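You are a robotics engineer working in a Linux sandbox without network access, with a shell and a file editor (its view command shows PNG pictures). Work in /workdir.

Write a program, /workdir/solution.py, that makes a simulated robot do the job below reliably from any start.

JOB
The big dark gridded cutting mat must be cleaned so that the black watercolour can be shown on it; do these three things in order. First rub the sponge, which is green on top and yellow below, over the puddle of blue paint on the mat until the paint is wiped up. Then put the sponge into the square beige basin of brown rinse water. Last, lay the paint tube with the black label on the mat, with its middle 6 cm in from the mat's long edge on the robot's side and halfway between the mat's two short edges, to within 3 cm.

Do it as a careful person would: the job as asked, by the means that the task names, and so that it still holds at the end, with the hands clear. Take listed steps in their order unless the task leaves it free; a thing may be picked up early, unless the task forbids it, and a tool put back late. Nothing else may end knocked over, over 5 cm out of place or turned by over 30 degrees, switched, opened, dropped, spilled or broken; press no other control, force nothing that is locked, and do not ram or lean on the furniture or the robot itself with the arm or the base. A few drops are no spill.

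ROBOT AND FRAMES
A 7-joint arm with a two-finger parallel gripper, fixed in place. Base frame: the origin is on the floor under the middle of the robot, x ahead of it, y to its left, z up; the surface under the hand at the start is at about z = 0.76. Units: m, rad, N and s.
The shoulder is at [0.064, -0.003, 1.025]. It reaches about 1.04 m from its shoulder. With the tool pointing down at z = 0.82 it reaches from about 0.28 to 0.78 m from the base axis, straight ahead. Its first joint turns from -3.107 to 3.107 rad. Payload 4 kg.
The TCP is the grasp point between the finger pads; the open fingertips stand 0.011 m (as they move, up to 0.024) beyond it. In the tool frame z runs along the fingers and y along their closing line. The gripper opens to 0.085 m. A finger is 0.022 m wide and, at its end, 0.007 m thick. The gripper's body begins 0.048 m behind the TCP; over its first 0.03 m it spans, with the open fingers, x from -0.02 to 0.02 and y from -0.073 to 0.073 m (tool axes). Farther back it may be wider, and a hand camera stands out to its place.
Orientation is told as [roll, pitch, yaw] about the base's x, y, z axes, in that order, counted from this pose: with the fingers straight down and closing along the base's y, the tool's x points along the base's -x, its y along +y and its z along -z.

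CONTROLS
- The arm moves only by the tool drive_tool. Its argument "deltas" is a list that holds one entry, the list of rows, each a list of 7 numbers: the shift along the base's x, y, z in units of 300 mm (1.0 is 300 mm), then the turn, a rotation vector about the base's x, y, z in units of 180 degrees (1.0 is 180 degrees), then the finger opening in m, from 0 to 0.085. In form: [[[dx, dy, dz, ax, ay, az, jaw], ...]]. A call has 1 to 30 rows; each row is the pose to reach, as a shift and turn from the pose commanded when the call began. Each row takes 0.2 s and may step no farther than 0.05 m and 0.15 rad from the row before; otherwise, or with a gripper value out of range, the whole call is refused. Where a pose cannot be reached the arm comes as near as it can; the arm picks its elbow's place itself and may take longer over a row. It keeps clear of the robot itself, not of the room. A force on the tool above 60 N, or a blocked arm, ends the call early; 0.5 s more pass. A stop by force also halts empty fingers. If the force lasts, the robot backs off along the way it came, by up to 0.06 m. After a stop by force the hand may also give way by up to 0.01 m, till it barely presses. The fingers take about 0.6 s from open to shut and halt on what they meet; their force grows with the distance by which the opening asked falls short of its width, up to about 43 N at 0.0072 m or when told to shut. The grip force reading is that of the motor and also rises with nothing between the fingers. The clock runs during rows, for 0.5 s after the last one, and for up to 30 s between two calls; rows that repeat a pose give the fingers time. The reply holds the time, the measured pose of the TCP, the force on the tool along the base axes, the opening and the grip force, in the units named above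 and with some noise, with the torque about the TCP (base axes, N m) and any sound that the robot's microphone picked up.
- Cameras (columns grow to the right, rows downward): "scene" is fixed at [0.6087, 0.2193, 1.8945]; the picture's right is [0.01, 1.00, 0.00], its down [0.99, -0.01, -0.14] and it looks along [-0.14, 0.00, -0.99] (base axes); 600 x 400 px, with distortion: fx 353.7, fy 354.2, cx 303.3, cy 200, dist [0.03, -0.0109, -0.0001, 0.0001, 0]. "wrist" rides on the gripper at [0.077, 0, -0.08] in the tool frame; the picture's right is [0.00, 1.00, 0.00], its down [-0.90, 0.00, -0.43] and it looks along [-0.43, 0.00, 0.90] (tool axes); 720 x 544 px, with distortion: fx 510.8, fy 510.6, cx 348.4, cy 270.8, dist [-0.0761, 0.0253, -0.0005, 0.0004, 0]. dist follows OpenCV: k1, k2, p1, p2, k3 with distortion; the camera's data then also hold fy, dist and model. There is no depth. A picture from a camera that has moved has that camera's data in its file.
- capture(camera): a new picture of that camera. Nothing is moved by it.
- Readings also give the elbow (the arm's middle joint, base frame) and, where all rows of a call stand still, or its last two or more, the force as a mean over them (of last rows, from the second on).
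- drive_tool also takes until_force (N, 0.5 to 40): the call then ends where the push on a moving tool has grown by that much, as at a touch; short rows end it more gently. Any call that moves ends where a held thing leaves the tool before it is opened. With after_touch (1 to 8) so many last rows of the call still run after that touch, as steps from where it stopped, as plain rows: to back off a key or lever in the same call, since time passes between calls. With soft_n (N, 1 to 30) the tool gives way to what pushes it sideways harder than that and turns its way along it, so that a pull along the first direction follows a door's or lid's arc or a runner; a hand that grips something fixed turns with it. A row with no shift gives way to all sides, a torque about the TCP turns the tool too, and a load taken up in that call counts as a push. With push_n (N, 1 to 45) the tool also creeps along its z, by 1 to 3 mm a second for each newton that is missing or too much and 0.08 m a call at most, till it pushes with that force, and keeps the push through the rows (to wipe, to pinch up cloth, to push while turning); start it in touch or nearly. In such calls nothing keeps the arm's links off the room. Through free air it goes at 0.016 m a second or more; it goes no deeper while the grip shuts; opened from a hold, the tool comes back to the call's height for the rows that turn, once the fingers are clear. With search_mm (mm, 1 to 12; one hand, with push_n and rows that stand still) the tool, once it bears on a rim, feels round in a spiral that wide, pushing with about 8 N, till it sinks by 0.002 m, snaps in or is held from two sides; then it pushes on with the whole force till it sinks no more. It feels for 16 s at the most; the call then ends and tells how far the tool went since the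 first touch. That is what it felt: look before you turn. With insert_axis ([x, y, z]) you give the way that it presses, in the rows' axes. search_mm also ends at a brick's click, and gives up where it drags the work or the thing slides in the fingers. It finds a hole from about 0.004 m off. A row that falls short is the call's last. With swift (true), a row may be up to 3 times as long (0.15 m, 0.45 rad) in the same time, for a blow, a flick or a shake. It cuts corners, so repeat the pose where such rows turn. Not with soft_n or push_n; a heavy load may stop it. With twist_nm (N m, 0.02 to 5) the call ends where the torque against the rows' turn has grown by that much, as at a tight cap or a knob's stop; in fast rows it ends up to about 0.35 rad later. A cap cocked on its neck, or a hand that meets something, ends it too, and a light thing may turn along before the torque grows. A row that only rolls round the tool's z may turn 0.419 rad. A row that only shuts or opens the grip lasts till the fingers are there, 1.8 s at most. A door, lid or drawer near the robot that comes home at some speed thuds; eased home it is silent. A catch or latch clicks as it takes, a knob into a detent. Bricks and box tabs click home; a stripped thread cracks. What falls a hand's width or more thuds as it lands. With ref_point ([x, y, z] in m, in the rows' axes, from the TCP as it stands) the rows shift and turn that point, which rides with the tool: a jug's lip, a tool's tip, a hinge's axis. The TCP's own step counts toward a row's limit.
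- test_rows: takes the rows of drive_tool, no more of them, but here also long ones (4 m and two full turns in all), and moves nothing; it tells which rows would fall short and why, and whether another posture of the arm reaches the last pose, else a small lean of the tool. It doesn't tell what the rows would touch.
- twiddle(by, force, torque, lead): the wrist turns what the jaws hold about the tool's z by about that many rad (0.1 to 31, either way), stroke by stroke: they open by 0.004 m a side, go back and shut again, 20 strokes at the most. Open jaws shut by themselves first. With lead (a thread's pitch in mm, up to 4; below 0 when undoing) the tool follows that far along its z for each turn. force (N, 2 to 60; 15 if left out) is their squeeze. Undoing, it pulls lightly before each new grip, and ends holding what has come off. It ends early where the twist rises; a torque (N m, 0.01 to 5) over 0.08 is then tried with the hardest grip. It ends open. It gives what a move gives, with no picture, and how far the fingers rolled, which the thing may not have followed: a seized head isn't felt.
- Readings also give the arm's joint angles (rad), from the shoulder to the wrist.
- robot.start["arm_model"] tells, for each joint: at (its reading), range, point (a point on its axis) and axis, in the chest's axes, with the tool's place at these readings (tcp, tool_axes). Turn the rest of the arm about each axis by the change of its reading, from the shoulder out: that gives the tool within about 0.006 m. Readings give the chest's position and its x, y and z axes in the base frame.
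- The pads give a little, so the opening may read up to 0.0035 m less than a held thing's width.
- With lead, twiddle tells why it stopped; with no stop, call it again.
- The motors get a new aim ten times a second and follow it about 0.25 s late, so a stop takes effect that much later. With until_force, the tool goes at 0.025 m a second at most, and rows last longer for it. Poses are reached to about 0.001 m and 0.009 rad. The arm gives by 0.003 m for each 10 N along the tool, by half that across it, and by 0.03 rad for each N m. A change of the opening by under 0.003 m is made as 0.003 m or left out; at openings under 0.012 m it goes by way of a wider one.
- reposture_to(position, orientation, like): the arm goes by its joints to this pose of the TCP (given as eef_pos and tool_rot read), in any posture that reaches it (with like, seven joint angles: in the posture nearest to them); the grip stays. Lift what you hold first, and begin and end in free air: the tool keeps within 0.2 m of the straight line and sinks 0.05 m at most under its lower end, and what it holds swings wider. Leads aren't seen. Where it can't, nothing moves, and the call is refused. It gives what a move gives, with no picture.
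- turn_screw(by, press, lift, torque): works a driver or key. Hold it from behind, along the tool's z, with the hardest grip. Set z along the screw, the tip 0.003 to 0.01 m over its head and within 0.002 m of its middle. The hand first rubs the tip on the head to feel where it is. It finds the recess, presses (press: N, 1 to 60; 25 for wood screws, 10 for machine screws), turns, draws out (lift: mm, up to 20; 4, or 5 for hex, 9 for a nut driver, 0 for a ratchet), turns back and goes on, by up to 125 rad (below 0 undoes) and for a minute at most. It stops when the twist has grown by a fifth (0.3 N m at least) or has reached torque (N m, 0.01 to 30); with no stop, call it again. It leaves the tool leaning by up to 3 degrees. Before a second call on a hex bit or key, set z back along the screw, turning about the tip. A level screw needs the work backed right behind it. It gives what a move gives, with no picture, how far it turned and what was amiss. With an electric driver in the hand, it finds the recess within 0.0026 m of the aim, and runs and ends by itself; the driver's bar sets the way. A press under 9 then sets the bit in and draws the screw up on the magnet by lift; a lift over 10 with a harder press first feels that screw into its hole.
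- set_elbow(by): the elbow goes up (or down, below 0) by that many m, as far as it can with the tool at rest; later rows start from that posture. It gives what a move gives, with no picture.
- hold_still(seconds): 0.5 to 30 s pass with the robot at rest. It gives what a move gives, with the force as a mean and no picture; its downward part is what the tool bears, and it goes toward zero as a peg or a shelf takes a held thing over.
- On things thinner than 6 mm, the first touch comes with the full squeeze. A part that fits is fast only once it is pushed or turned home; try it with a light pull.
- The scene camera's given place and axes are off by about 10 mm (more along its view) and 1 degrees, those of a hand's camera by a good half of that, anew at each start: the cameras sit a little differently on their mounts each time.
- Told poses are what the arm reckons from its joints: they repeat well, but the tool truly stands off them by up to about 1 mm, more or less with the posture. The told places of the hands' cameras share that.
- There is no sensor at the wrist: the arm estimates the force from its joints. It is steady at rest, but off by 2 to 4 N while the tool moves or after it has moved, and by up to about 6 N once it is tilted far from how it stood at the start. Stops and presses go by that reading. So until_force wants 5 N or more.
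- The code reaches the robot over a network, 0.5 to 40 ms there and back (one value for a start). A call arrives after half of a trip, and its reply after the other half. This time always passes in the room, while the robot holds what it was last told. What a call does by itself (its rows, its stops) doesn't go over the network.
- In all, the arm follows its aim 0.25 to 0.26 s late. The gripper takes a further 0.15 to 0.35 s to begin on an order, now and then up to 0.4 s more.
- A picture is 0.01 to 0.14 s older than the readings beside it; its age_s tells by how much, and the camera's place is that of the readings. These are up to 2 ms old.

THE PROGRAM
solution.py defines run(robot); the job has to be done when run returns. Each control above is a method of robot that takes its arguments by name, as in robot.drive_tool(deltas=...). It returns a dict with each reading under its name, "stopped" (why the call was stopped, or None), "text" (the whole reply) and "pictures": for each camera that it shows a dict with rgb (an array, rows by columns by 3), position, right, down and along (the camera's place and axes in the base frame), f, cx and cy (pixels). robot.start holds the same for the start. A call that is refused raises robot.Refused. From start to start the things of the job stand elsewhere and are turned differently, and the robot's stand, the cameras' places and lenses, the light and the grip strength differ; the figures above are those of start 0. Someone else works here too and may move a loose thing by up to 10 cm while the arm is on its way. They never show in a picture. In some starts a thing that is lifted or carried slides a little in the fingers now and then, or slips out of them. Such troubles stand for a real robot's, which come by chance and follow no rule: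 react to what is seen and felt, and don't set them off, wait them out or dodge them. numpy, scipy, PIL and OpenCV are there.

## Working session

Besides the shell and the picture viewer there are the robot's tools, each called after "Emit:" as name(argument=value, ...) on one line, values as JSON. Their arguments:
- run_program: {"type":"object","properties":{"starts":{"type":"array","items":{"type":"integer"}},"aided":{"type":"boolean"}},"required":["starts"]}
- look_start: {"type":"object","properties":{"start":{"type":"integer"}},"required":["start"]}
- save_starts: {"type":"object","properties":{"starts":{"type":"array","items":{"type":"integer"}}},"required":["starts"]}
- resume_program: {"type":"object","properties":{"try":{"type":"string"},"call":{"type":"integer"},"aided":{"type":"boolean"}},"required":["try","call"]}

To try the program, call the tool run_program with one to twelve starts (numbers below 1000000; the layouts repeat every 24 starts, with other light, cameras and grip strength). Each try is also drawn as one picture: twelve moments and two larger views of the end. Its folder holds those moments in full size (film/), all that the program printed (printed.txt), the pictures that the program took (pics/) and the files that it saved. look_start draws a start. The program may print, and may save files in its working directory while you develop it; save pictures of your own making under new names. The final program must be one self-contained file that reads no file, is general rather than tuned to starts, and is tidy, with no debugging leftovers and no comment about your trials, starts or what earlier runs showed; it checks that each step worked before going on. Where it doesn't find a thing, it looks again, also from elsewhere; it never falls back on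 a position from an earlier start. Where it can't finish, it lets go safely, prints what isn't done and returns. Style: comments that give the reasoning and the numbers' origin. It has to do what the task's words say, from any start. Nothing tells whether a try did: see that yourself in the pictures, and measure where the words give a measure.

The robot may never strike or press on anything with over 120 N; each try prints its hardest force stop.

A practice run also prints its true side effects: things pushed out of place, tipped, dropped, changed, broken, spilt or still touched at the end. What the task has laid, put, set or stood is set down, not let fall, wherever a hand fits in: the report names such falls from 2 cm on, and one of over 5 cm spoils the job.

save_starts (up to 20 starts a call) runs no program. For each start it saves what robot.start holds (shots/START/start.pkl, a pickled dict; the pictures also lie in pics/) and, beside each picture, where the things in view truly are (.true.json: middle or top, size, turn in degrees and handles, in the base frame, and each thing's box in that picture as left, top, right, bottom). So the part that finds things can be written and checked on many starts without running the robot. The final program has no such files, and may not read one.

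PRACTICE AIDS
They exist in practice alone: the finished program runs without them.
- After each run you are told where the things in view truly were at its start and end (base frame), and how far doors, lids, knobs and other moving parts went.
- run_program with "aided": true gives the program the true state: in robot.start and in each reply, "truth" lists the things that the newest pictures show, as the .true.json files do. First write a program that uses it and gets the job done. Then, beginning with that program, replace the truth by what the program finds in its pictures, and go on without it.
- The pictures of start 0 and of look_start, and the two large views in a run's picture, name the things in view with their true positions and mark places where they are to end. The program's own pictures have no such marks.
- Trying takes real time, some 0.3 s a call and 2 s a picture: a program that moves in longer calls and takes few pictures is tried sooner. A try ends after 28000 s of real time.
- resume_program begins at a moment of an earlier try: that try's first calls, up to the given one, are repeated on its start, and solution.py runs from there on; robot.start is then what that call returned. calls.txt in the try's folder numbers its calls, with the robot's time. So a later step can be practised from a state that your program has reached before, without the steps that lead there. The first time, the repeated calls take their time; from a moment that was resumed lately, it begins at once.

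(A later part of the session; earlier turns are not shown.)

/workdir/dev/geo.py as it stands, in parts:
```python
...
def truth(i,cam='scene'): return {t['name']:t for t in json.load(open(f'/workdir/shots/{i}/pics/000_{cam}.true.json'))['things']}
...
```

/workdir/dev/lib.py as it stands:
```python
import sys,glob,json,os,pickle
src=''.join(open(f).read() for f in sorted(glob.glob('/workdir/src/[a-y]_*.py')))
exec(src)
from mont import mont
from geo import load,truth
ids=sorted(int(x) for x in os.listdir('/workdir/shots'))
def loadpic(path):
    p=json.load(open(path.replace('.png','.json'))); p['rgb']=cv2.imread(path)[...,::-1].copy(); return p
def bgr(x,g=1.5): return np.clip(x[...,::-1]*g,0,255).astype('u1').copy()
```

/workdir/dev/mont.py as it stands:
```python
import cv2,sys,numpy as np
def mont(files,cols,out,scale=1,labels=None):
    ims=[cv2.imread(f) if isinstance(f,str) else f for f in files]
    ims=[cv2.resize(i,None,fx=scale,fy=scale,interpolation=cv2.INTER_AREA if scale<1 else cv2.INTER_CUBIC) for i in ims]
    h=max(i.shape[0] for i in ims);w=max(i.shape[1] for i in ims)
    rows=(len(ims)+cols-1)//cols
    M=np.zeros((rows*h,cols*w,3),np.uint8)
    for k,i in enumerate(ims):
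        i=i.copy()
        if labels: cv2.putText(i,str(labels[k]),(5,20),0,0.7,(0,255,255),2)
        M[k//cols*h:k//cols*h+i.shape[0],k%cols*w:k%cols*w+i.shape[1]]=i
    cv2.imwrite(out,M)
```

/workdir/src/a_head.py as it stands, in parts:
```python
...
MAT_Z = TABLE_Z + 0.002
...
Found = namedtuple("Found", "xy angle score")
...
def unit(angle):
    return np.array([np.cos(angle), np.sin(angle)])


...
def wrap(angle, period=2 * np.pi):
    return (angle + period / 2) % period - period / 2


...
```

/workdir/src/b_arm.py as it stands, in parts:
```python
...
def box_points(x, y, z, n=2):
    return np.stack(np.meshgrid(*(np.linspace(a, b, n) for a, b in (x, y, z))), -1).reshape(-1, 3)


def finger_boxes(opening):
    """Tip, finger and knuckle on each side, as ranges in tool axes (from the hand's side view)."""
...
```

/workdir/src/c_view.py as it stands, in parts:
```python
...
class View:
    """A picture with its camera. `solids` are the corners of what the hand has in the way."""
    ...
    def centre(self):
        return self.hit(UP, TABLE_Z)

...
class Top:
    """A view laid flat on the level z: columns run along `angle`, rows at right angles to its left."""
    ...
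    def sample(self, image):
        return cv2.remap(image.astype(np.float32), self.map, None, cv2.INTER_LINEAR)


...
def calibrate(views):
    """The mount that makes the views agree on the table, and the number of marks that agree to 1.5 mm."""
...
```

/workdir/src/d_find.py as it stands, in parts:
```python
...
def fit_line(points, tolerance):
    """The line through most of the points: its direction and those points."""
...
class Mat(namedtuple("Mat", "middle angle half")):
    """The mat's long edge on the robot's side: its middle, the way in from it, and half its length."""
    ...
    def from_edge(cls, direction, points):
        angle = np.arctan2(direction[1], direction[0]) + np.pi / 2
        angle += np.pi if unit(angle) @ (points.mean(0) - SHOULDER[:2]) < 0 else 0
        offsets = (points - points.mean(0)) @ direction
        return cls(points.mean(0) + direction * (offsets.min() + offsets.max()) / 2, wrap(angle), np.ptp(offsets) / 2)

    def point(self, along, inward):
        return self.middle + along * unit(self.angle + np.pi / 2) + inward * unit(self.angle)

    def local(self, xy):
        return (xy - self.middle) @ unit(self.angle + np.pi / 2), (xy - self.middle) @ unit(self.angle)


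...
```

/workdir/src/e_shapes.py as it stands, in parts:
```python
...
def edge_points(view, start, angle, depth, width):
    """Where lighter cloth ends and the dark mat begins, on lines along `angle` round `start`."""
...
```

Emit:
run_program(starts=[2,5,9,11,54,58])

```text
start 2: the program ran to its end; ended at 25 s after 15 calls; force stops 0; side effects: sponge was laid on the spill, not wiped over it; picture: runs/012_start2/film.png
truly, at the start (base frame, m): sponge middle [0.42, 0.275, 0.776]; brush basin middle [0.757, 0.08, 0.8], turned 61.0 degrees; black paint tube middle [0.387, 0.5, 0.764], turned -45.0 degrees; cutting mat top [0.672, 0.601, 0.762], turned -45.0 degrees
truly, at the end (base frame, m): sponge middle [0.42, 0.275, 0.776]; brush basin middle [0.757, 0.08, 0.8], turned 61.0 degrees; black paint tube middle [0.387, 0.5, 0.764], turned -45.0 degrees; cutting mat top [0.672, 0.601, 0.762], turned -45.0 degrees; medium round brush middle [0.229, 0.958, 0.765], turned 47.0 degrees; large round brush middle [0.206, 0.999, 0.766], turned 42.0 degrees; white paint tube middle [0.319, 0.578, 0.764], turned -25.0 degrees; flower palette middle [0.424, 0.943, 0.77], turned -45.0 degrees; small round brush middle [0.183, 1.039, 0.764], turned 49.0 degrees; brush pot middle [0.364, 1.114, 0.809], turned -45.0 degrees
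truly, parts that move: watercolour set lid turns from 0 (shut) to 184 (open) degrees: -0 at the start, -0 to -0 on the way, -0 at the end
True 9.5
[ 0.0008 -0.0009  0.0001] [   0.   20. -136.] [0.902, 0.436, 0.255, 1.077, -0.143, 1.288, 0.091] 10.2 False
[ 0.0004 -0.0002 -0.0006] [   0.   20. -157.] [0.572, 0.504, 0.34, 1.04, -0.213, 1.276, 0.131] 11.9 False
[ 0.0002  0.0001 -0.0003] [  -0.   34. -170.] [0.267, 0.909, 0.375, 0.553, -0.374, 1.121, 0.12] 13.9 False
[ 0.0003 -0.0012  0.0002] [  0.  12. 160.] [1.23, 0.66, 0.627, 1.129, -0.178, 1.344, -1.049] 17.0 False
[ 0.0002 -0.0008  0.0003] [   0.   25. -131.] [0.93, 0.419, 0.117, 1.897, -0.159, 0.391, 0.154] 19.8 False
[ 0.0006 -0.0005 -0.0002] [  0.  12. -53.] [0.853, 0.759, -0.314, 0.756, 0.021, 1.571, 1.141] 22.7 False
[ 0.0003 -0.0004 -0.0007] [  -0.   33. -102.] [1.349, 0.894, -0.056, 0.559, 0.044, 1.11, -0.01] 25.1 False

start 5: the program ran to its end; ended at 25 s after 15 calls; force stops 0; side effects: sponge was laid on the spill, not wiped over it; picture: runs/012_start5/film.png
truly, at the start (base frame, m): sponge middle [0.464, 0.289, 0.776]; brush basin middle [0.591, 0.075, 0.8], turned 70.0 degrees; black paint tube middle [0.351, 0.394, 0.764], turned -45.0 degrees; cutting mat top [0.636, 0.495, 0.762], turned -45.0 degrees
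truly, at the end (base frame, m): sponge middle [0.464, 0.289, 0.776]; brush basin middle [0.591, 0.075, 0.8], turned 70.0 degrees; black paint tube middle [0.351, 0.394, 0.764], turned -45.0 degrees; cutting mat top [0.636, 0.495, 0.762], turned -45.0 degrees; medium round brush middle [0.194, 0.852, 0.765], turned 47.0 degrees; large round brush middle [0.171, 0.892, 0.766], turned 42.0 degrees; small round brush middle [0.147, 0.933, 0.764], turned 49.0 degrees; flower palette middle [0.388, 0.837, 0.77], turned -45.0 degrees; brush pot middle [0.328, 1.008, 0.809], turned -45.0 degrees; white paint tube middle [0.284, 0.472, 0.764], turned -25.0 degrees
truly, parts that move: watercolour set lid turns from 0 (shut) to 184 (open) degrees: -0 at the start, -0 to -0 on the way, -0 at the end
True 9.7
[-0.      0.0002 -0.0004] [   0.   20. -139.] [0.675, 0.183, -0.044, 1.422, 0.005, 1.187, 0.003] 10.4 False
[-0.0003 -0.0006 -0.0009] [  -0.   20. -163.] [0.38, 0.279, 0.133, 1.363, -0.058, 1.152, 0.056] 12.1 False
[ 0.0004 -0.0003 -0.0017] [   0.   28. -175.] [0.127, 0.878, 0.182, 0.529, -0.166, 1.251, 0.058] 14.4 False
[-0.0004 -0.0007 -0.0012] [  0.  12. 158.] [1.112, 0.372, 0.3, 1.532, 0.105, 1.178, -1.246] 17.5 False
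[ 0.0005 -0.0001 -0.0011] [   0.   25. -133.] [0.745, 0.234, -0.089, 2.206, 0.115, 0.265, -0.112] 20.3 False
[-0.0005  0.     -0.0005] [  0.  12. -53.] [0.585, 0.51, -0.646, 1.279, 0.115, 1.337, 1.054] 23.2 False
[-0.0005 -0.0004 -0.0007] [  0.  25. -99.] [1.333, 0.857, -0.304, 0.565, 0.262, 1.302, -0.075] 25.5 False

start 9: the program ran to its end; ended at 25 s after 15 calls; force stops 0; side effects: sponge was laid on the spill, not wiped over it; picture: runs/012_start9/film.png
truly, at the start (base frame, m): sponge middle [0.538, 0.313, 0.776]; brush basin middle [0.681, 0.169, 0.8], turned -132.0 degrees; black paint tube middle [0.351, 0.535, 0.764], turned -45.0 degrees; cutting mat top [0.636, 0.637, 0.762], turned -45.0 degrees
truly, at the end (base frame, m): sponge middle [0.538, 0.313, 0.776]; brush basin middle [0.681, 0.169, 0.8], turned -132.0 degrees; black paint tube middle [0.351, 0.535, 0.764], turned -45.0 degrees; cutting mat top [0.636, 0.637, 0.762], turned -45.0 degrees; medium round brush middle [0.194, 0.994, 0.765], turned 47.0 degrees; large round brush middle [0.171, 1.034, 0.766], turned 42.0 degrees; flower palette middle [0.388, 0.978, 0.77], turned -45.0 degrees; white paint tube middle [0.284, 0.614, 0.764], turned -25.0 degrees; small round brush middle [0.147, 1.074, 0.764], turned 49.0 degrees; brush pot middle [0.328, 1.149, 0.809], turned -45.0 degrees
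truly, parts that move: watercolour set lid turns from 0 (shut) to 184 (open) degrees: -0 at the start, -0 to -0 on the way, -0 at the end
True 6.7
[-0.0003 -0.0001  0.0006] [   0.   20. -130.] [1.031, 0.581, 0.382, 0.846, -0.251, 1.393, 0.126] 7.4 False
[-0.0004 -0.0001 -0.0003] [   0.   20. -150.] [0.723, 0.578, 0.436, 0.929, -0.29, 1.328, 0.157] 9.4 False
[-0.0007  0.0003  0.0009] [   0.   35. -164.] [0.4, 0.901, 0.466, 0.6, -0.449, 1.08, 0.148] 12.1 False
[ 0.0006 -0.0004  0.0008] [  0.  12. 166.] [1.264, 0.81, 0.677, 0.846, -0.29, 1.489, -1.023] 16.0 False
[ 0.     -0.0001  0.0008] [   0.   25. -125.] [1.082, 0.518, 0.199, 1.724, -0.241, 0.476, 0.211] 19.6 False
[-0.0005 -0.0002  0.0002] [  3.  13. -48.] [1.0, 0.841, -0.171, 0.574, -0.07, 1.6, 1.187] 22.5 False
[ 0.0003 -0.0003  0.0001] [  0.  39. -99.] [1.421, 0.934, 0.07, 0.56, -0.072, 0.969, 0.021] 25.3 False

start 11: the program ran to its end; ended at 27 s after 15 calls; force stops 0; side effects: sponge was laid on the spill, not wiped over it; picture: runs/012_start11/film.png
truly, at the start (base frame, m): sponge middle [0.216, 0.317, 0.776]; brush basin middle [0.531, 0.144, 0.8], turned 176.0 degrees; black paint tube middle [0.281, 0.465, 0.764], turned -45.0 degrees; cutting mat top [0.565, 0.566, 0.762], turned -45.0 degrees; tube cap middle [0.306, 0.49, 0.768], turned -45.0 degrees; white paint tube middle [0.213, 0.543, 0.764], turned -25.0 degrees
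truly, at the end (base frame, m): sponge middle [0.216, 0.317, 0.776]; brush basin middle [0.531, 0.144, 0.8], turned 176.0 degrees; black paint tube middle [0.281, 0.465, 0.764], turned -45.0 degrees; cutting mat top [0.565, 0.566, 0.762], turned -45.0 degrees; medium round brush middle [0.123, 0.923, 0.765], turned 47.0 degrees; large round brush middle [0.1, 0.963, 0.766], turned 42.0 degrees; flower palette middle [0.318, 0.908, 0.77], turned -45.0 degrees; white paint tube middle [0.213, 0.543, 0.764], turned -25.0 degrees; small round brush middle [0.077, 1.003, 0.764], turned 49.0 degrees; brush pot middle [0.258, 1.078, 0.809], turned -45.0 degrees
truly, parts that move: watercolour set lid turns from 0 (shut) to 184 (open) degrees: -0 at the start, -0 to -0 on the way, -0 at the end
True 9.3
[ 0.0003 -0.0001 -0.0001] [   0.   20. -132.] [0.846, 0.227, 0.031, 1.367, -0.016, 1.196, 0.016] 10.1 False
[ 0.0004 -0.0007 -0.0009] [   0.   20. -157.] [0.536, 0.274, 0.195, 1.372, -0.087, 1.154, 0.072] 11.8 False
[-0.0006  0.0002  0.0002] [   0.   27. -171.] [0.22, 0.855, 0.237, 0.564, -0.222, 1.26, 0.073] 14.0 False
[ 0.0004 -0.001  -0.0004] [  0.  12. 165.] [1.258, 0.435, 0.387, 1.443, 0.037, 1.208, -1.187] 18.1 False
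[-0.0003  0.0003 -0.0002] [   0.   25. -127.] [0.876, 0.278, -0.065, 2.131, 0.056, 0.297, -0.051] 21.6 False
[-0.0002  0.     -0.0003] [  0.  12. -47.] [0.773, 0.579, -0.552, 1.136, 0.108, 1.398, 1.066] 24.6 False
[-0.      0.      0.0002] [  0.  29. -96.] [1.405, 0.871, -0.222, 0.565, 0.202, 1.211, -0.068] 26.9 False

start 54: the program ran to its end; ended at 28 s after 15 calls; force stops 0; side effects: sponge was laid on the spill, not wiped over it; picture: runs/012_start54/film.png
truly, at the start (base frame, m): sponge middle [0.368, 0.22, 0.776]; brush basin middle [0.576, 0.211, 0.8], turned 44.0 degrees; black paint tube middle [0.387, 0.429, 0.764], turned -45.0 degrees; cutting mat top [0.672, 0.531, 0.762], turned -45.0 degrees; tube cap middle [0.412, 0.455, 0.768], turned -45.0 degrees; white paint tube middle [0.32, 0.507, 0.764], turned -25.0 degrees; tube cap middle [0.335, 0.54, 0.768], turned -25.0 degrees
truly, at the end (base frame, m): sponge middle [0.368, 0.22, 0.776]; brush basin middle [0.576, 0.211, 0.8], turned 44.0 degrees; black paint tube middle [0.387, 0.429, 0.764], turned -45.0 degrees; cutting mat top [0.672, 0.531, 0.762], turned -45.0 degrees; medium round brush middle [0.229, 0.888, 0.765], turned 47.0 degrees; large round brush middle [0.206, 0.928, 0.766], turned 42.0 degrees; flower palette middle [0.424, 0.872, 0.77], turned -45.0 degrees; tube cap middle [0.335, 0.54, 0.768], turned -25.0 degrees; small round brush middle [0.183, 0.968, 0.764], turned 49.0 degrees; white paint tube middle [0.32, 0.507, 0.764], turned -25.0 degrees; brush pot middle [0.364, 1.043, 0.809], turned -45.0 degrees
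truly, parts that move: watercolour set lid turns from 0 (shut) to 184 (open) degrees: -0 at the start, -0 to -0 on the way, -0 at the end
True 10.0
[ 0.     -0.     -0.0001] [   0.   20. -144.] [0.656, 0.337, 0.045, 1.215, -0.021, 1.239, 0.017] 10.7 False
[ 0.0002  0.0003 -0.0002] [   0.   20. -165.] [0.347, 0.473, 0.164, 1.072, -0.099, 1.26, 0.063] 12.5 False
[-0.0004  0.0001 -0.0008] [   0.   34. -176.] [0.119, 0.932, 0.19, 0.489, -0.182, 1.138, 0.056] 14.7 False
[ 0.0014 -0.0006 -0.0001] [  0.  12. 152.] [1.018, 0.524, 0.398, 1.304, -0.002, 1.262, -1.157] 18.6 False
[ 0.0001  0.0005 -0.0002] [   0.   25. -139.] [0.688, 0.344, -0.033, 2.026, 0.033, 0.337, -0.03] 22.1 False
[ 0.0008 -0.0002  0.0001] [ -0.  12. -59.] [0.588, 0.621, -0.541, 1.061, 0.127, 1.428, 1.063] 25.8 False
[-0.0002  0.0007 -0.0005] [   0.   27. -105.] [1.255, 0.876, -0.239, 0.536, 0.213, 1.272, -0.066] 27.9 False

start 58: the program ran to its end; ended at 26 s after 15 calls; force stops 0; side effects: sponge was laid on the spill, not wiped over it; picture: runs/012_start58/film.png
truly, at the start (base frame, m): sponge middle [0.245, 0.283, 0.776]; brush basin middle [0.651, -0.015, 0.8], turned 123.0 degrees; black paint tube middle [0.316, 0.429, 0.764], turned -45.0 degrees; cutting mat top [0.601, 0.531, 0.762], turned -45.0 degrees; tube cap middle [0.341, 0.455, 0.768], turned -45.0 degrees; white paint tube middle [0.249, 0.507, 0.764], turned -25.0 degrees; tube cap middle [0.264, 0.54, 0.768], turned -25.0 degrees
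truly, at the end (base frame, m): sponge middle [0.245, 0.283, 0.776]; brush basin middle [0.651, -0.015, 0.8], turned 123.0 degrees; black paint tube middle [0.316, 0.429, 0.764], turned -45.0 degrees; cutting mat top [0.601, 0.531, 0.762], turned -45.0 degrees; medium round brush middle [0.159, 0.887, 0.765], turned 47.0 degrees; large round brush middle [0.135, 0.928, 0.766], turned 42.0 degrees; flower palette middle [0.353, 0.872, 0.77], turned -45.0 degrees; small round brush middle [0.112, 0.968, 0.764], turned 49.0 degrees; white paint tube middle [0.249, 0.507, 0.764], turned -25.0 degrees; brush pot middle [0.293, 1.043, 0.809], turned -45.0 degrees
truly, parts that move: watercolour set lid turns from 0 (shut) to 184 (open) degrees: -0 at the start, -0 to -0 on the way, -0 at the end
True 8.8
[-0.0003 -0.      0.0002] [   0.   20. -137.] [0.747, 0.232, -0.009, 1.36, 0.005, 1.199, -0.009] 9.5 False
[-0.      0.0001 -0.0003] [   0.   20. -161.] [0.445, 0.309, 0.154, 1.321, -0.063, 1.166, 0.045] 12.0 False
[-0.0003  0.0007  0.0009] [  -0.   29. -173.] [0.168, 0.862, 0.195, 0.565, -0.182, 1.222, 0.052] 14.0 False
[-0.0004  0.0005  0.0005] [ -0.  12. 160.] [1.173, 0.433, 0.368, 1.442, 0.051, 1.213, -1.208] 17.2 False
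[-0.0004  0.0005 -0.0001] [  -0.   25. -131.] [0.801, 0.276, -0.065, 2.135, 0.08, 0.298, -0.079] 19.9 False
[0.0008 0.0005 0.0001] [  0.  12. -52.] [0.691, 0.557, -0.548, 1.173, 0.098, 1.379, 1.068] 23.7 False
[ 0.0013 -0.0002 -0.0006] [ -0.  27. -99.] [1.361, 0.888, -0.227, 0.508, 0.208, 1.288, -0.058] 25.8 False
```

```bash
cd /workdir/dev; cat >> lib.py <<'E'
CAMR=np.array([[0,1,0],[-0.9026,0,-0.4306],[-0.4306,0,0.9026]]).T
def wview(path,mount=np.zeros(6),w=0.085,load=None):
    p=loadpic(path); v=View(p,mount); axes=v.told_axes@CAMR.T; tcp=v.told_place-axes@[0.077,0,-0.079]
    v.solids=[tcp+c@axes.T for c in [box_points(*b) for b in finger_boxes(w)]+([] if load is None else [load])]; v.tcp=tcp; v.tool=axes
    return v
def tr(i):
    t=truth(i%24); m=np.array(t['cutting mat']['top'][:2]); C=np.array(t['sponge']['corners']); e=max([C[1]-C[0],C[2]-C[1]],key=np.linalg.norm)
    return dict(mat=Mat(m-0.19*unit(np.pi/4),np.pi/4,0.52),sponge=Found(np.array(t['sponge']['centre'][:2]),np.arctan2(e[1],e[0]),0),basin=Found(np.array(t['brush basin']['centre'][:2]),np.radians(t['brush basin']['yaw']),0),tube=Found(np.array(t['black paint tube']['centre'][:2]),np.pi/4,0))
def cmp(f,t,per=2*np.pi):
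    if f is None: return '-'
    return '(%.1f %.1f %s s%.2f)'%(*((f.xy-t.xy)*1000),'?' if f.angle is None else '%.0f'%np.degrees(wrap(f.angle-t.angle,per)),f.score)
E
python3 - <<'E'
from lib import *
import time
ims=[]
for i in [2,5,9,11,54,58]:
    V=[wview(f) for f in sorted(glob.glob(f'../runs/012_start{i}/pics/*wrist.png'))[1:]]
    t0=time.time(); m,n=calibrate(V); print(i,np.round(m*1000,1),n,round(time.time()-t0,1)); np.save(f'mount{i}.npy',m); T=tr(i)
    for name,fn,per in (('sponge',find_sponge,np.pi),('basin',find_basin,2*np.pi),('tube',find_tube,2*np.pi)):
        t0=time.time(); print('  ',name,*[cmp(fn(v,v.centre(),0.25),T[name],per) for v in V],round((time.time()-t0)/7,1))
    M=T['mat']
    P=np.vstack([edge_points(v,M.point(M.local(v.centre())[0],0.02),M.angle,0.07,0.25) for v in V]); d,on=fit_line(P,0.003); e=Mat.from_edge(d,on)
    print('   edge',len(P),len(on),np.round(M.local(e.middle),4),np.degrees(e.angle).round(2),e.half.round(3))
    for s,v in ((-1,V[2]),(1,V[6])):
        P=edge_points(v,M.point(s*0.5,0.1),M.angle-s*np.pi/2,0.1,0.05); a=M.local(P)[0]; print('   end',len(P),np.round(np.percentile(a,[10,50,90]),4) if len(P) else '')
        top=Top(v,M.point(s*0.5,0.1),0.15,0.001,MAT_Z,M.angle-s*np.pi/2); ims.append(bgr(top.sample(v.rgb)*top.seen[...,None]))
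mont(ims,6,'m1.png')
E
```

```text
2 [-2.2 -1.8 -3.9  4.7  3.3  7.3] 837 2.2
   sponge (0.3 0.0 0 s0.92) (1.9 -1.9 0 s0.88) - (0.6 -0.7 0 s0.91) - (-1.0 3.6 0 s0.93) - 0.9
   basin - (-0.8 0.7 0 s1.03) (-2.9 6.8 0 s1.07) - - - - 0.9
   tube (2.6 -1.7 6 s1.84) (59.7 -377.1 -170 s1.15) - (3.9 -1.5 9 s1.83) (2.3 -2.3 4 s2.04) (-0.7 -1.9 -2 s1.80) - 5.1
   edge 765 733 [ 0.0009 -0.0049] 44.9 0.486
   end 34 [-0.496 -0.493 -0.475]
   end 34 [0.519  0.5195 0.52  ]
5 [-2.2 -3.9 -0.9 -1.4  4.9  7.7] 759 2.5
   sponge (1.5 0.8 0 s0.93) (2.8 -1.3 0 s0.93) - (1.4 0.5 0 s0.92) (0.7 0.6 -1 s0.89) (-1.7 3.1 -1 s0.88) - 0.9
   basin - (1.8 -0.3 0 s1.05) - - - - - 0.9
   tube (2.5 -1.6 6 s1.81) - - (3.6 -1.2 9 s1.85) (3.1 -1.8 4 s2.00) (-0.2 -0.6 0 s1.73) - 5.3
   edge 679 644 [ 0.0005 -0.0034] 45.02 0.488
   end 34 [-0.4977 -0.495  -0.4783]
   end 34 [0.52  0.52  0.521]
9 [-0.1  0.6 -0.8  3.6 -1.8 11.2] 804 2.4
   sponge (-5.9 16.6 -6 s0.70) (-0.6 -0.9 -0 s0.93) - (-3.0 2.3 -0 s0.94) - - - 0.9
   basin - (-2.0 0.8 -0 s1.11) - - - - - 1.0
   tube (0.8 -3.7 7 s1.67) - - (2.1 -2.1 9 s1.64) (2.7 -2.9 7 s1.87) (-1.9 -2.3 0 s1.63) - 5.1
   edge 735 703 [-0.0016 -0.0063] 45.02 0.486
   end 34 [-0.496  -0.494  -0.4753]
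   end 32 [0.518 0.518 0.519]
11 [-1.4 -2.1  7.4  1.8 -0.5  7. ] 804 2.5
   sponge (1.1 0.2 -0 s0.89) - - (3.1 1.1 -0 s0.91) - (-0.8 2.5 -0 s0.90) - 0.9
   basin (-9.2 22.4 ? s0.45) (0.2 -1.2 1 s1.07) - - - - - 0.9
   tube (2.8 -1.1 7 s1.73) - - (4.0 -2.0 11 s1.73) (3.3 -0.9 7 s1.97) (-0.6 -1.6 0 s1.80) - 5.1
   edge 770 729 [ 0.0004 -0.0038] 44.94 0.489
   end 33 [-0.498  -0.495  -0.4752]
   end 34 [0.52 0.52 0.52]
54 [-0.2  5.8  1.  -8.2 -2.7 -7.8] 662 2.3
   sponge (1.0 -0.2 -0 s0.88) - - (2.5 0.6 1 s0.88) - (1.5 1.8 1 s0.90) - 0.8
   basin (-0.5 0.9 1 s1.09) (-0.4 -0.3 1 s1.09) - (5.5 1.7 1 s1.33) (6.5 9.4 ? s0.76) - - 1.0
   tube (1.7 -1.5 7 s1.86) - - (3.1 -1.3 9 s1.84) (3.1 -0.4 7 s2.12) (-0.7 -1.1 0 s2.01) - 5.4
   edge 725 688 [ 0.0012 -0.0051] 44.98 0.489
   end 34 [-0.498  -0.495  -0.4822]
   end 34 [0.521  0.5215 0.522 ]
58 [ -1.9  -4.4  -5.3 -12.2   6.8   5.1] 823 2.6
   sponge (0.1 1.6 1 s0.93) - - - - - - 1.0
   basin - (-0.2 2.5 -0 s0.98) - - - - - 1.1
   tube (1.7 -0.4 7 s1.67) - - (2.8 0.1 11 s1.59) (1.9 -0.2 6 s1.88) (-1.4 0.6 0 s1.54) - 5.5
   edge 758 722 [ 0.0018 -0.004 ] 45.12 0.49
   end 34 [-0.497  -0.496  -0.4763]
   end 34 [0.523 0.523 0.523]<string>:523: RuntimeWarning: divide by zero encountered in log
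<string>:524: RuntimeWarning: invalid value encountered in subtract
```

View /workdir/dev/m1.png

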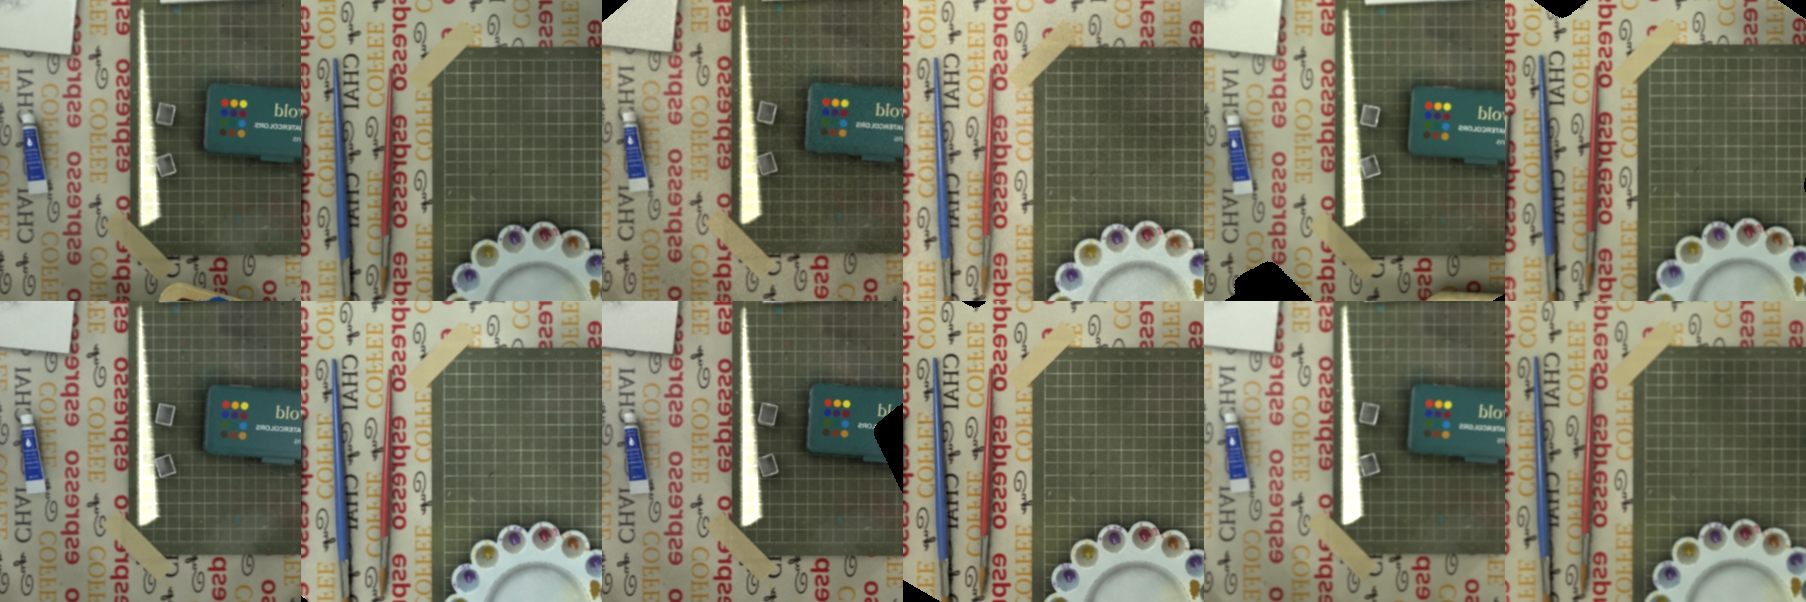

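```bash
cd /workdir; ls; ls src dev runs; cat src/a_head.py src/b_arm.py
```

```text
dev
pics
runs
shots
solution.py
src
start0
dev:
base.py
build.sh
cal.py
geo.py
last.py
lib.py
m0.npy
m1.png
m2.png
mont.py
mount11.npy
mount2.npy
mount5.npy
mount54.npy
mount58.npy
mount9.npy
pr.sh
stats.py
survey.py

runs:
003_start5
004_start0
005_start0
006_start0
007_start0
008_start0
009_start0
010_start0
012_start11
012_start2
012_start5
012_start54
012_start58
012_start9

src:
a_head.py
b_arm.py
c_view.py
d_find.py
e_shapes.py
f_job.py
"""Wipe the blue paint off the cutting mat, put the sponge in the basin, lay the black tube on the mat.

The scene camera is a few centimetres off at the table, so it only tells where to look. All that
is gripped or measured is seen by the hand camera, whose mount is first calibrated on the table's
print. Things can be moved or can slip, so each one is looked at again just before it is touched,
and each step is checked in a picture afterwards.
"""
from collections import namedtuple

import cv2
import numpy as np
from scipy.optimize import least_squares
from scipy.spatial.transform import Rotation

TABLE_Z = 0.76                  # given with the job
MAT_Z = TABLE_Z + 0.002
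GOAL_INSET = 0.06               # given with the job

# Sizes of the things (m), measured in calibrated top views.
SPONGE = np.array([0.092, 0.062, 0.032])    # length, width, height
RIM_Z = TABLE_Z + 0.080
RIM_OUTER = 0.080               # half side of the basin
RIM_INNER = (0.069, 0.065)      # half sides of its opening: across and along the divider
DIVIDER_X = 0.0185              # from the basin's middle; the large compartment is on the other side
DIVIDER_Z = TABLE_Z + 0.058
WATER_Z = TABLE_Z + 0.040
TUBE_Z = TABLE_Z + 0.008        # height of a lying tube's outline

# The arm, from its joint model: the wrist is 0.31 m behind the TCP and gets 0.244 to 0.735 m from
# the shoulder. Both ends are avoided, as the arm moves and feels poorly there.
SHOULDER = np.array([0.06, 0.0, 1.025])
HAND_LENGTH = 0.31
WRIST_RANGE = (0.27, 0.715)
OPEN = 0.085
UP = np.array([0.0, 0.0, 1.0])
TOOL_DOWN = np.diag([-1.0, 1.0, -1.0])
TRAVEL_Z = RIM_Z + 0.07         # TCP height at which the hand and what it holds clear the basin

Found = namedtuple("Found", "xy angle score")


class Trouble(Exception):
    """A step cannot be finished."""


def unit(angle):
    return np.array([np.cos(angle), np.sin(angle)])


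def at(xy, z):
    return np.array([xy[0], xy[1], z], float)


def wrap(angle, period=2 * np.pi):
    return (angle + period / 2) % period - period / 2


def turn_by(rotvec):
    return Rotation.from_rotvec(rotvec).as_matrix()


def rotvec_of(matrix):
    return Rotation.from_matrix(matrix).as_rotvec()


# ---------------------------------------------------------------------------------- the hand

def azimuth(p):
    return np.arctan2(p[1] - SHOULDER[1], p[0] - SHOULDER[0])


def easy_yaw(p):
    """The yaw that has the last joint in mid range at p: the camera is then on the far side."""
    return azimuth(p) - np.pi


def yaw_along(angle, p):
    """Of the two yaws that put the fingers on either side of a line, the easier one."""
    return easy_yaw(p) + wrap(angle - easy_yaw(p), np.pi)


def tool_axes(yaw, lean, roll=0.0):
    """Lean tips the fingers to the camera's side and keeps their ends level; roll tips them sideways."""
    return Rotation.from_euler("xyz", [roll, lean, yaw]).as_matrix() @ TOOL_DOWN


def angles_of(axes):
    return Rotation.from_matrix(axes @ TOOL_DOWN).as_euler("xyz")


def wrist_distance(p, axes):
    return np.linalg.norm(p - HAND_LENGTH * axes[:, 2] - SHOULDER)


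def within_reach(place, axes):
    """Tips the tool outward or inward, as little as needed to reach place(axes)."""
    for _ in range(60):
        p = place(axes)
        distance = wrist_distance(p, axes)
        if WRIST_RANGE[0] <= distance <= WRIST_RANGE[1]:
            break
        outward = at(unit(azimuth(p) - np.pi / 2), 0) * (1 if distance > WRIST_RANGE[1] else -1)
        axes = turn_by(outward * np.radians(1)) @ axes
    return place(axes), axes


def tip_depth(opening):
    """How far the fingertips stand beyond the TCP: they swing on an arc, from 0.024 to 0.011 m."""
    return np.interp(opening, [0, 0.03, 0.05, 0.07, OPEN], [0.024, 0.023, 0.021, 0.016, 0.011])


def box_points(x, y, z, n=2):
    return np.stack(np.meshgrid(*(np.linspace(a, b, n) for a, b in (x, y, z))), -1).reshape(-1, 3)


def finger_boxes(opening):
    """Tip, finger and knuckle on each side, as ranges in tool axes (from the hand's side view)."""
    tip, inner = tip_depth(opening), opening / 2
    return [((-half, half), (side * inner, side * (inner + thick)), (tip - near, tip - far))
            for side in (-1, 1)
            for half, thick, near, far in ((0.011, 0.007, 0.0, 0.006), (0.011, 0.0125, 0.006, 0.04),
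                                           (0.018, 0.030, 0.04, 0.06))]


def hand_points(opening):
    """Points all over the fingers, the gripper's body and the camera, in tool axes."""
    body = ((-0.02, 0.02), (-0.073, 0.073), (-0.048, -0.11))
    camera = ((0.04, 0.10), (-0.025, 0.025), (-0.065, -0.11))
    return np.vstack([box_points(*b, 5) for b in finger_boxes(opening)]
                     + [box_points(*b, 12) for b in (body, camera)])


class Arm:
    """Moves the tool through poses in the base frame, and keeps track of the commanded pose."""

    def __init__(self, robot):
        self.robot = robot
        self.reading = robot.start
        self.opening = OPEN
        self.p, self.axes = self.measured()

    def measured(self):
        roll, lean, yaw = self.reading["tool_rot"]
        return np.array(self.reading["eef_pos"], float), tool_axes(yaw, lean, roll)

    def reposture(self, p, axes):
        """Goes to a pose with the elbow up and the rolling joints in mid range; False if refused."""
        angles = angles_of(axes)
        like = [azimuth(p), 0.4, 0.0, 1.5, 0.0, 1.0, wrap(angles[2] - easy_yaw(p))]
        try:
            self.reading = self.robot.reposture_to(position=p.tolist(), orientation=angles.tolist(),
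                                                   like=[float(q) for q in like])
        except self.robot.Refused:
            return False
        self.p, self.axes = self.measured()
        return True

    def follow(self, poses, step=0.04, opening=None, pressing=False, **options):
        """Goes through (position, axes) poses in straight lines; False if it was stopped."""
        self.opening = self.opening if opening is None else opening
        rows, (p0, axes0) = [], (self.p, self.axes)
        for p1, axes1 in poses:
            # The yaw is counted from the easy one, so a turn never runs over the last joint's end.
            a0, a1 = angles_of(axes0), angles_of(axes1)
            for a, p in ((a0, p0), (a1, p1)):
                a[2] = easy_yaw(p) + wrap(a[2] - easy_yaw(p))
            n = int(max(np.linalg.norm(p1 - p0) / step, np.abs(a1 - a0).sum() / 0.14)) + 1
            for share in np.arange(1, n + 1) / n:
                roll, lean, yaw = a0 + share * (a1 - a0)
                rows.append((p0 + share * (p1 - p0), tool_axes(yaw, lean, roll)))
            p0, axes0 = p1, axes1
        for first in range(0, len(rows), 30):
            part = rows[first:first + 30]
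            deltas = [np.r_[(p - self.p) / 0.3, rotvec_of(axes @ self.axes.T) / np.pi, self.opening].tolist()
                      for p, axes in part]
            self.reading = self.robot.drive_tool(deltas=[deltas], **options)
            self.p, self.axes = part[-1]
            # A pressing tool lags by what the arm gives; else a lag means that the command was cut short.
            lag = np.linalg.norm(self.measured()[0] - self.p)
            if self.reading["stopped"] or lag > (0.012 if pressing else 0.003):
                self.p, self.axes = self.measured()
            if self.reading["stopped"]:
                return False
        return True

    def move(self, p, axes=None, **options):
        return self.follow([(np.asarray(p, float), self.axes if axes is None else axes)], **options)

    def rise(self, z, step=0.03):
        if self.p[2] < z - 0.002:
            self.move(*within_reach(lambda _: at(self.p, z), self.axes), step=step)

    def travel(self, p, axes, height=TRAVEL_Z, step=0.04):
        """Goes up, over and down, and comes again if the way was cut short."""
        for _ in range(2):
            way = [within_reach(lambda _: at(q, height), a)
                   for q, a in ((self.p, self.axes), (p, axes)) if q[2] < height - 0.002]
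            if self.follow(way + [(p, axes)], step=step) and np.linalg.norm(self.p - p) < 0.003:
                return

    def grip(self, opening):
        # The fingers begin up to 0.75 s late and take 0.6 s: three rows and the call's pause cover that.
        self.follow([(self.p, self.axes)] * 3, opening=opening, pressing=True)
        return self.reading["grip_width"]
```

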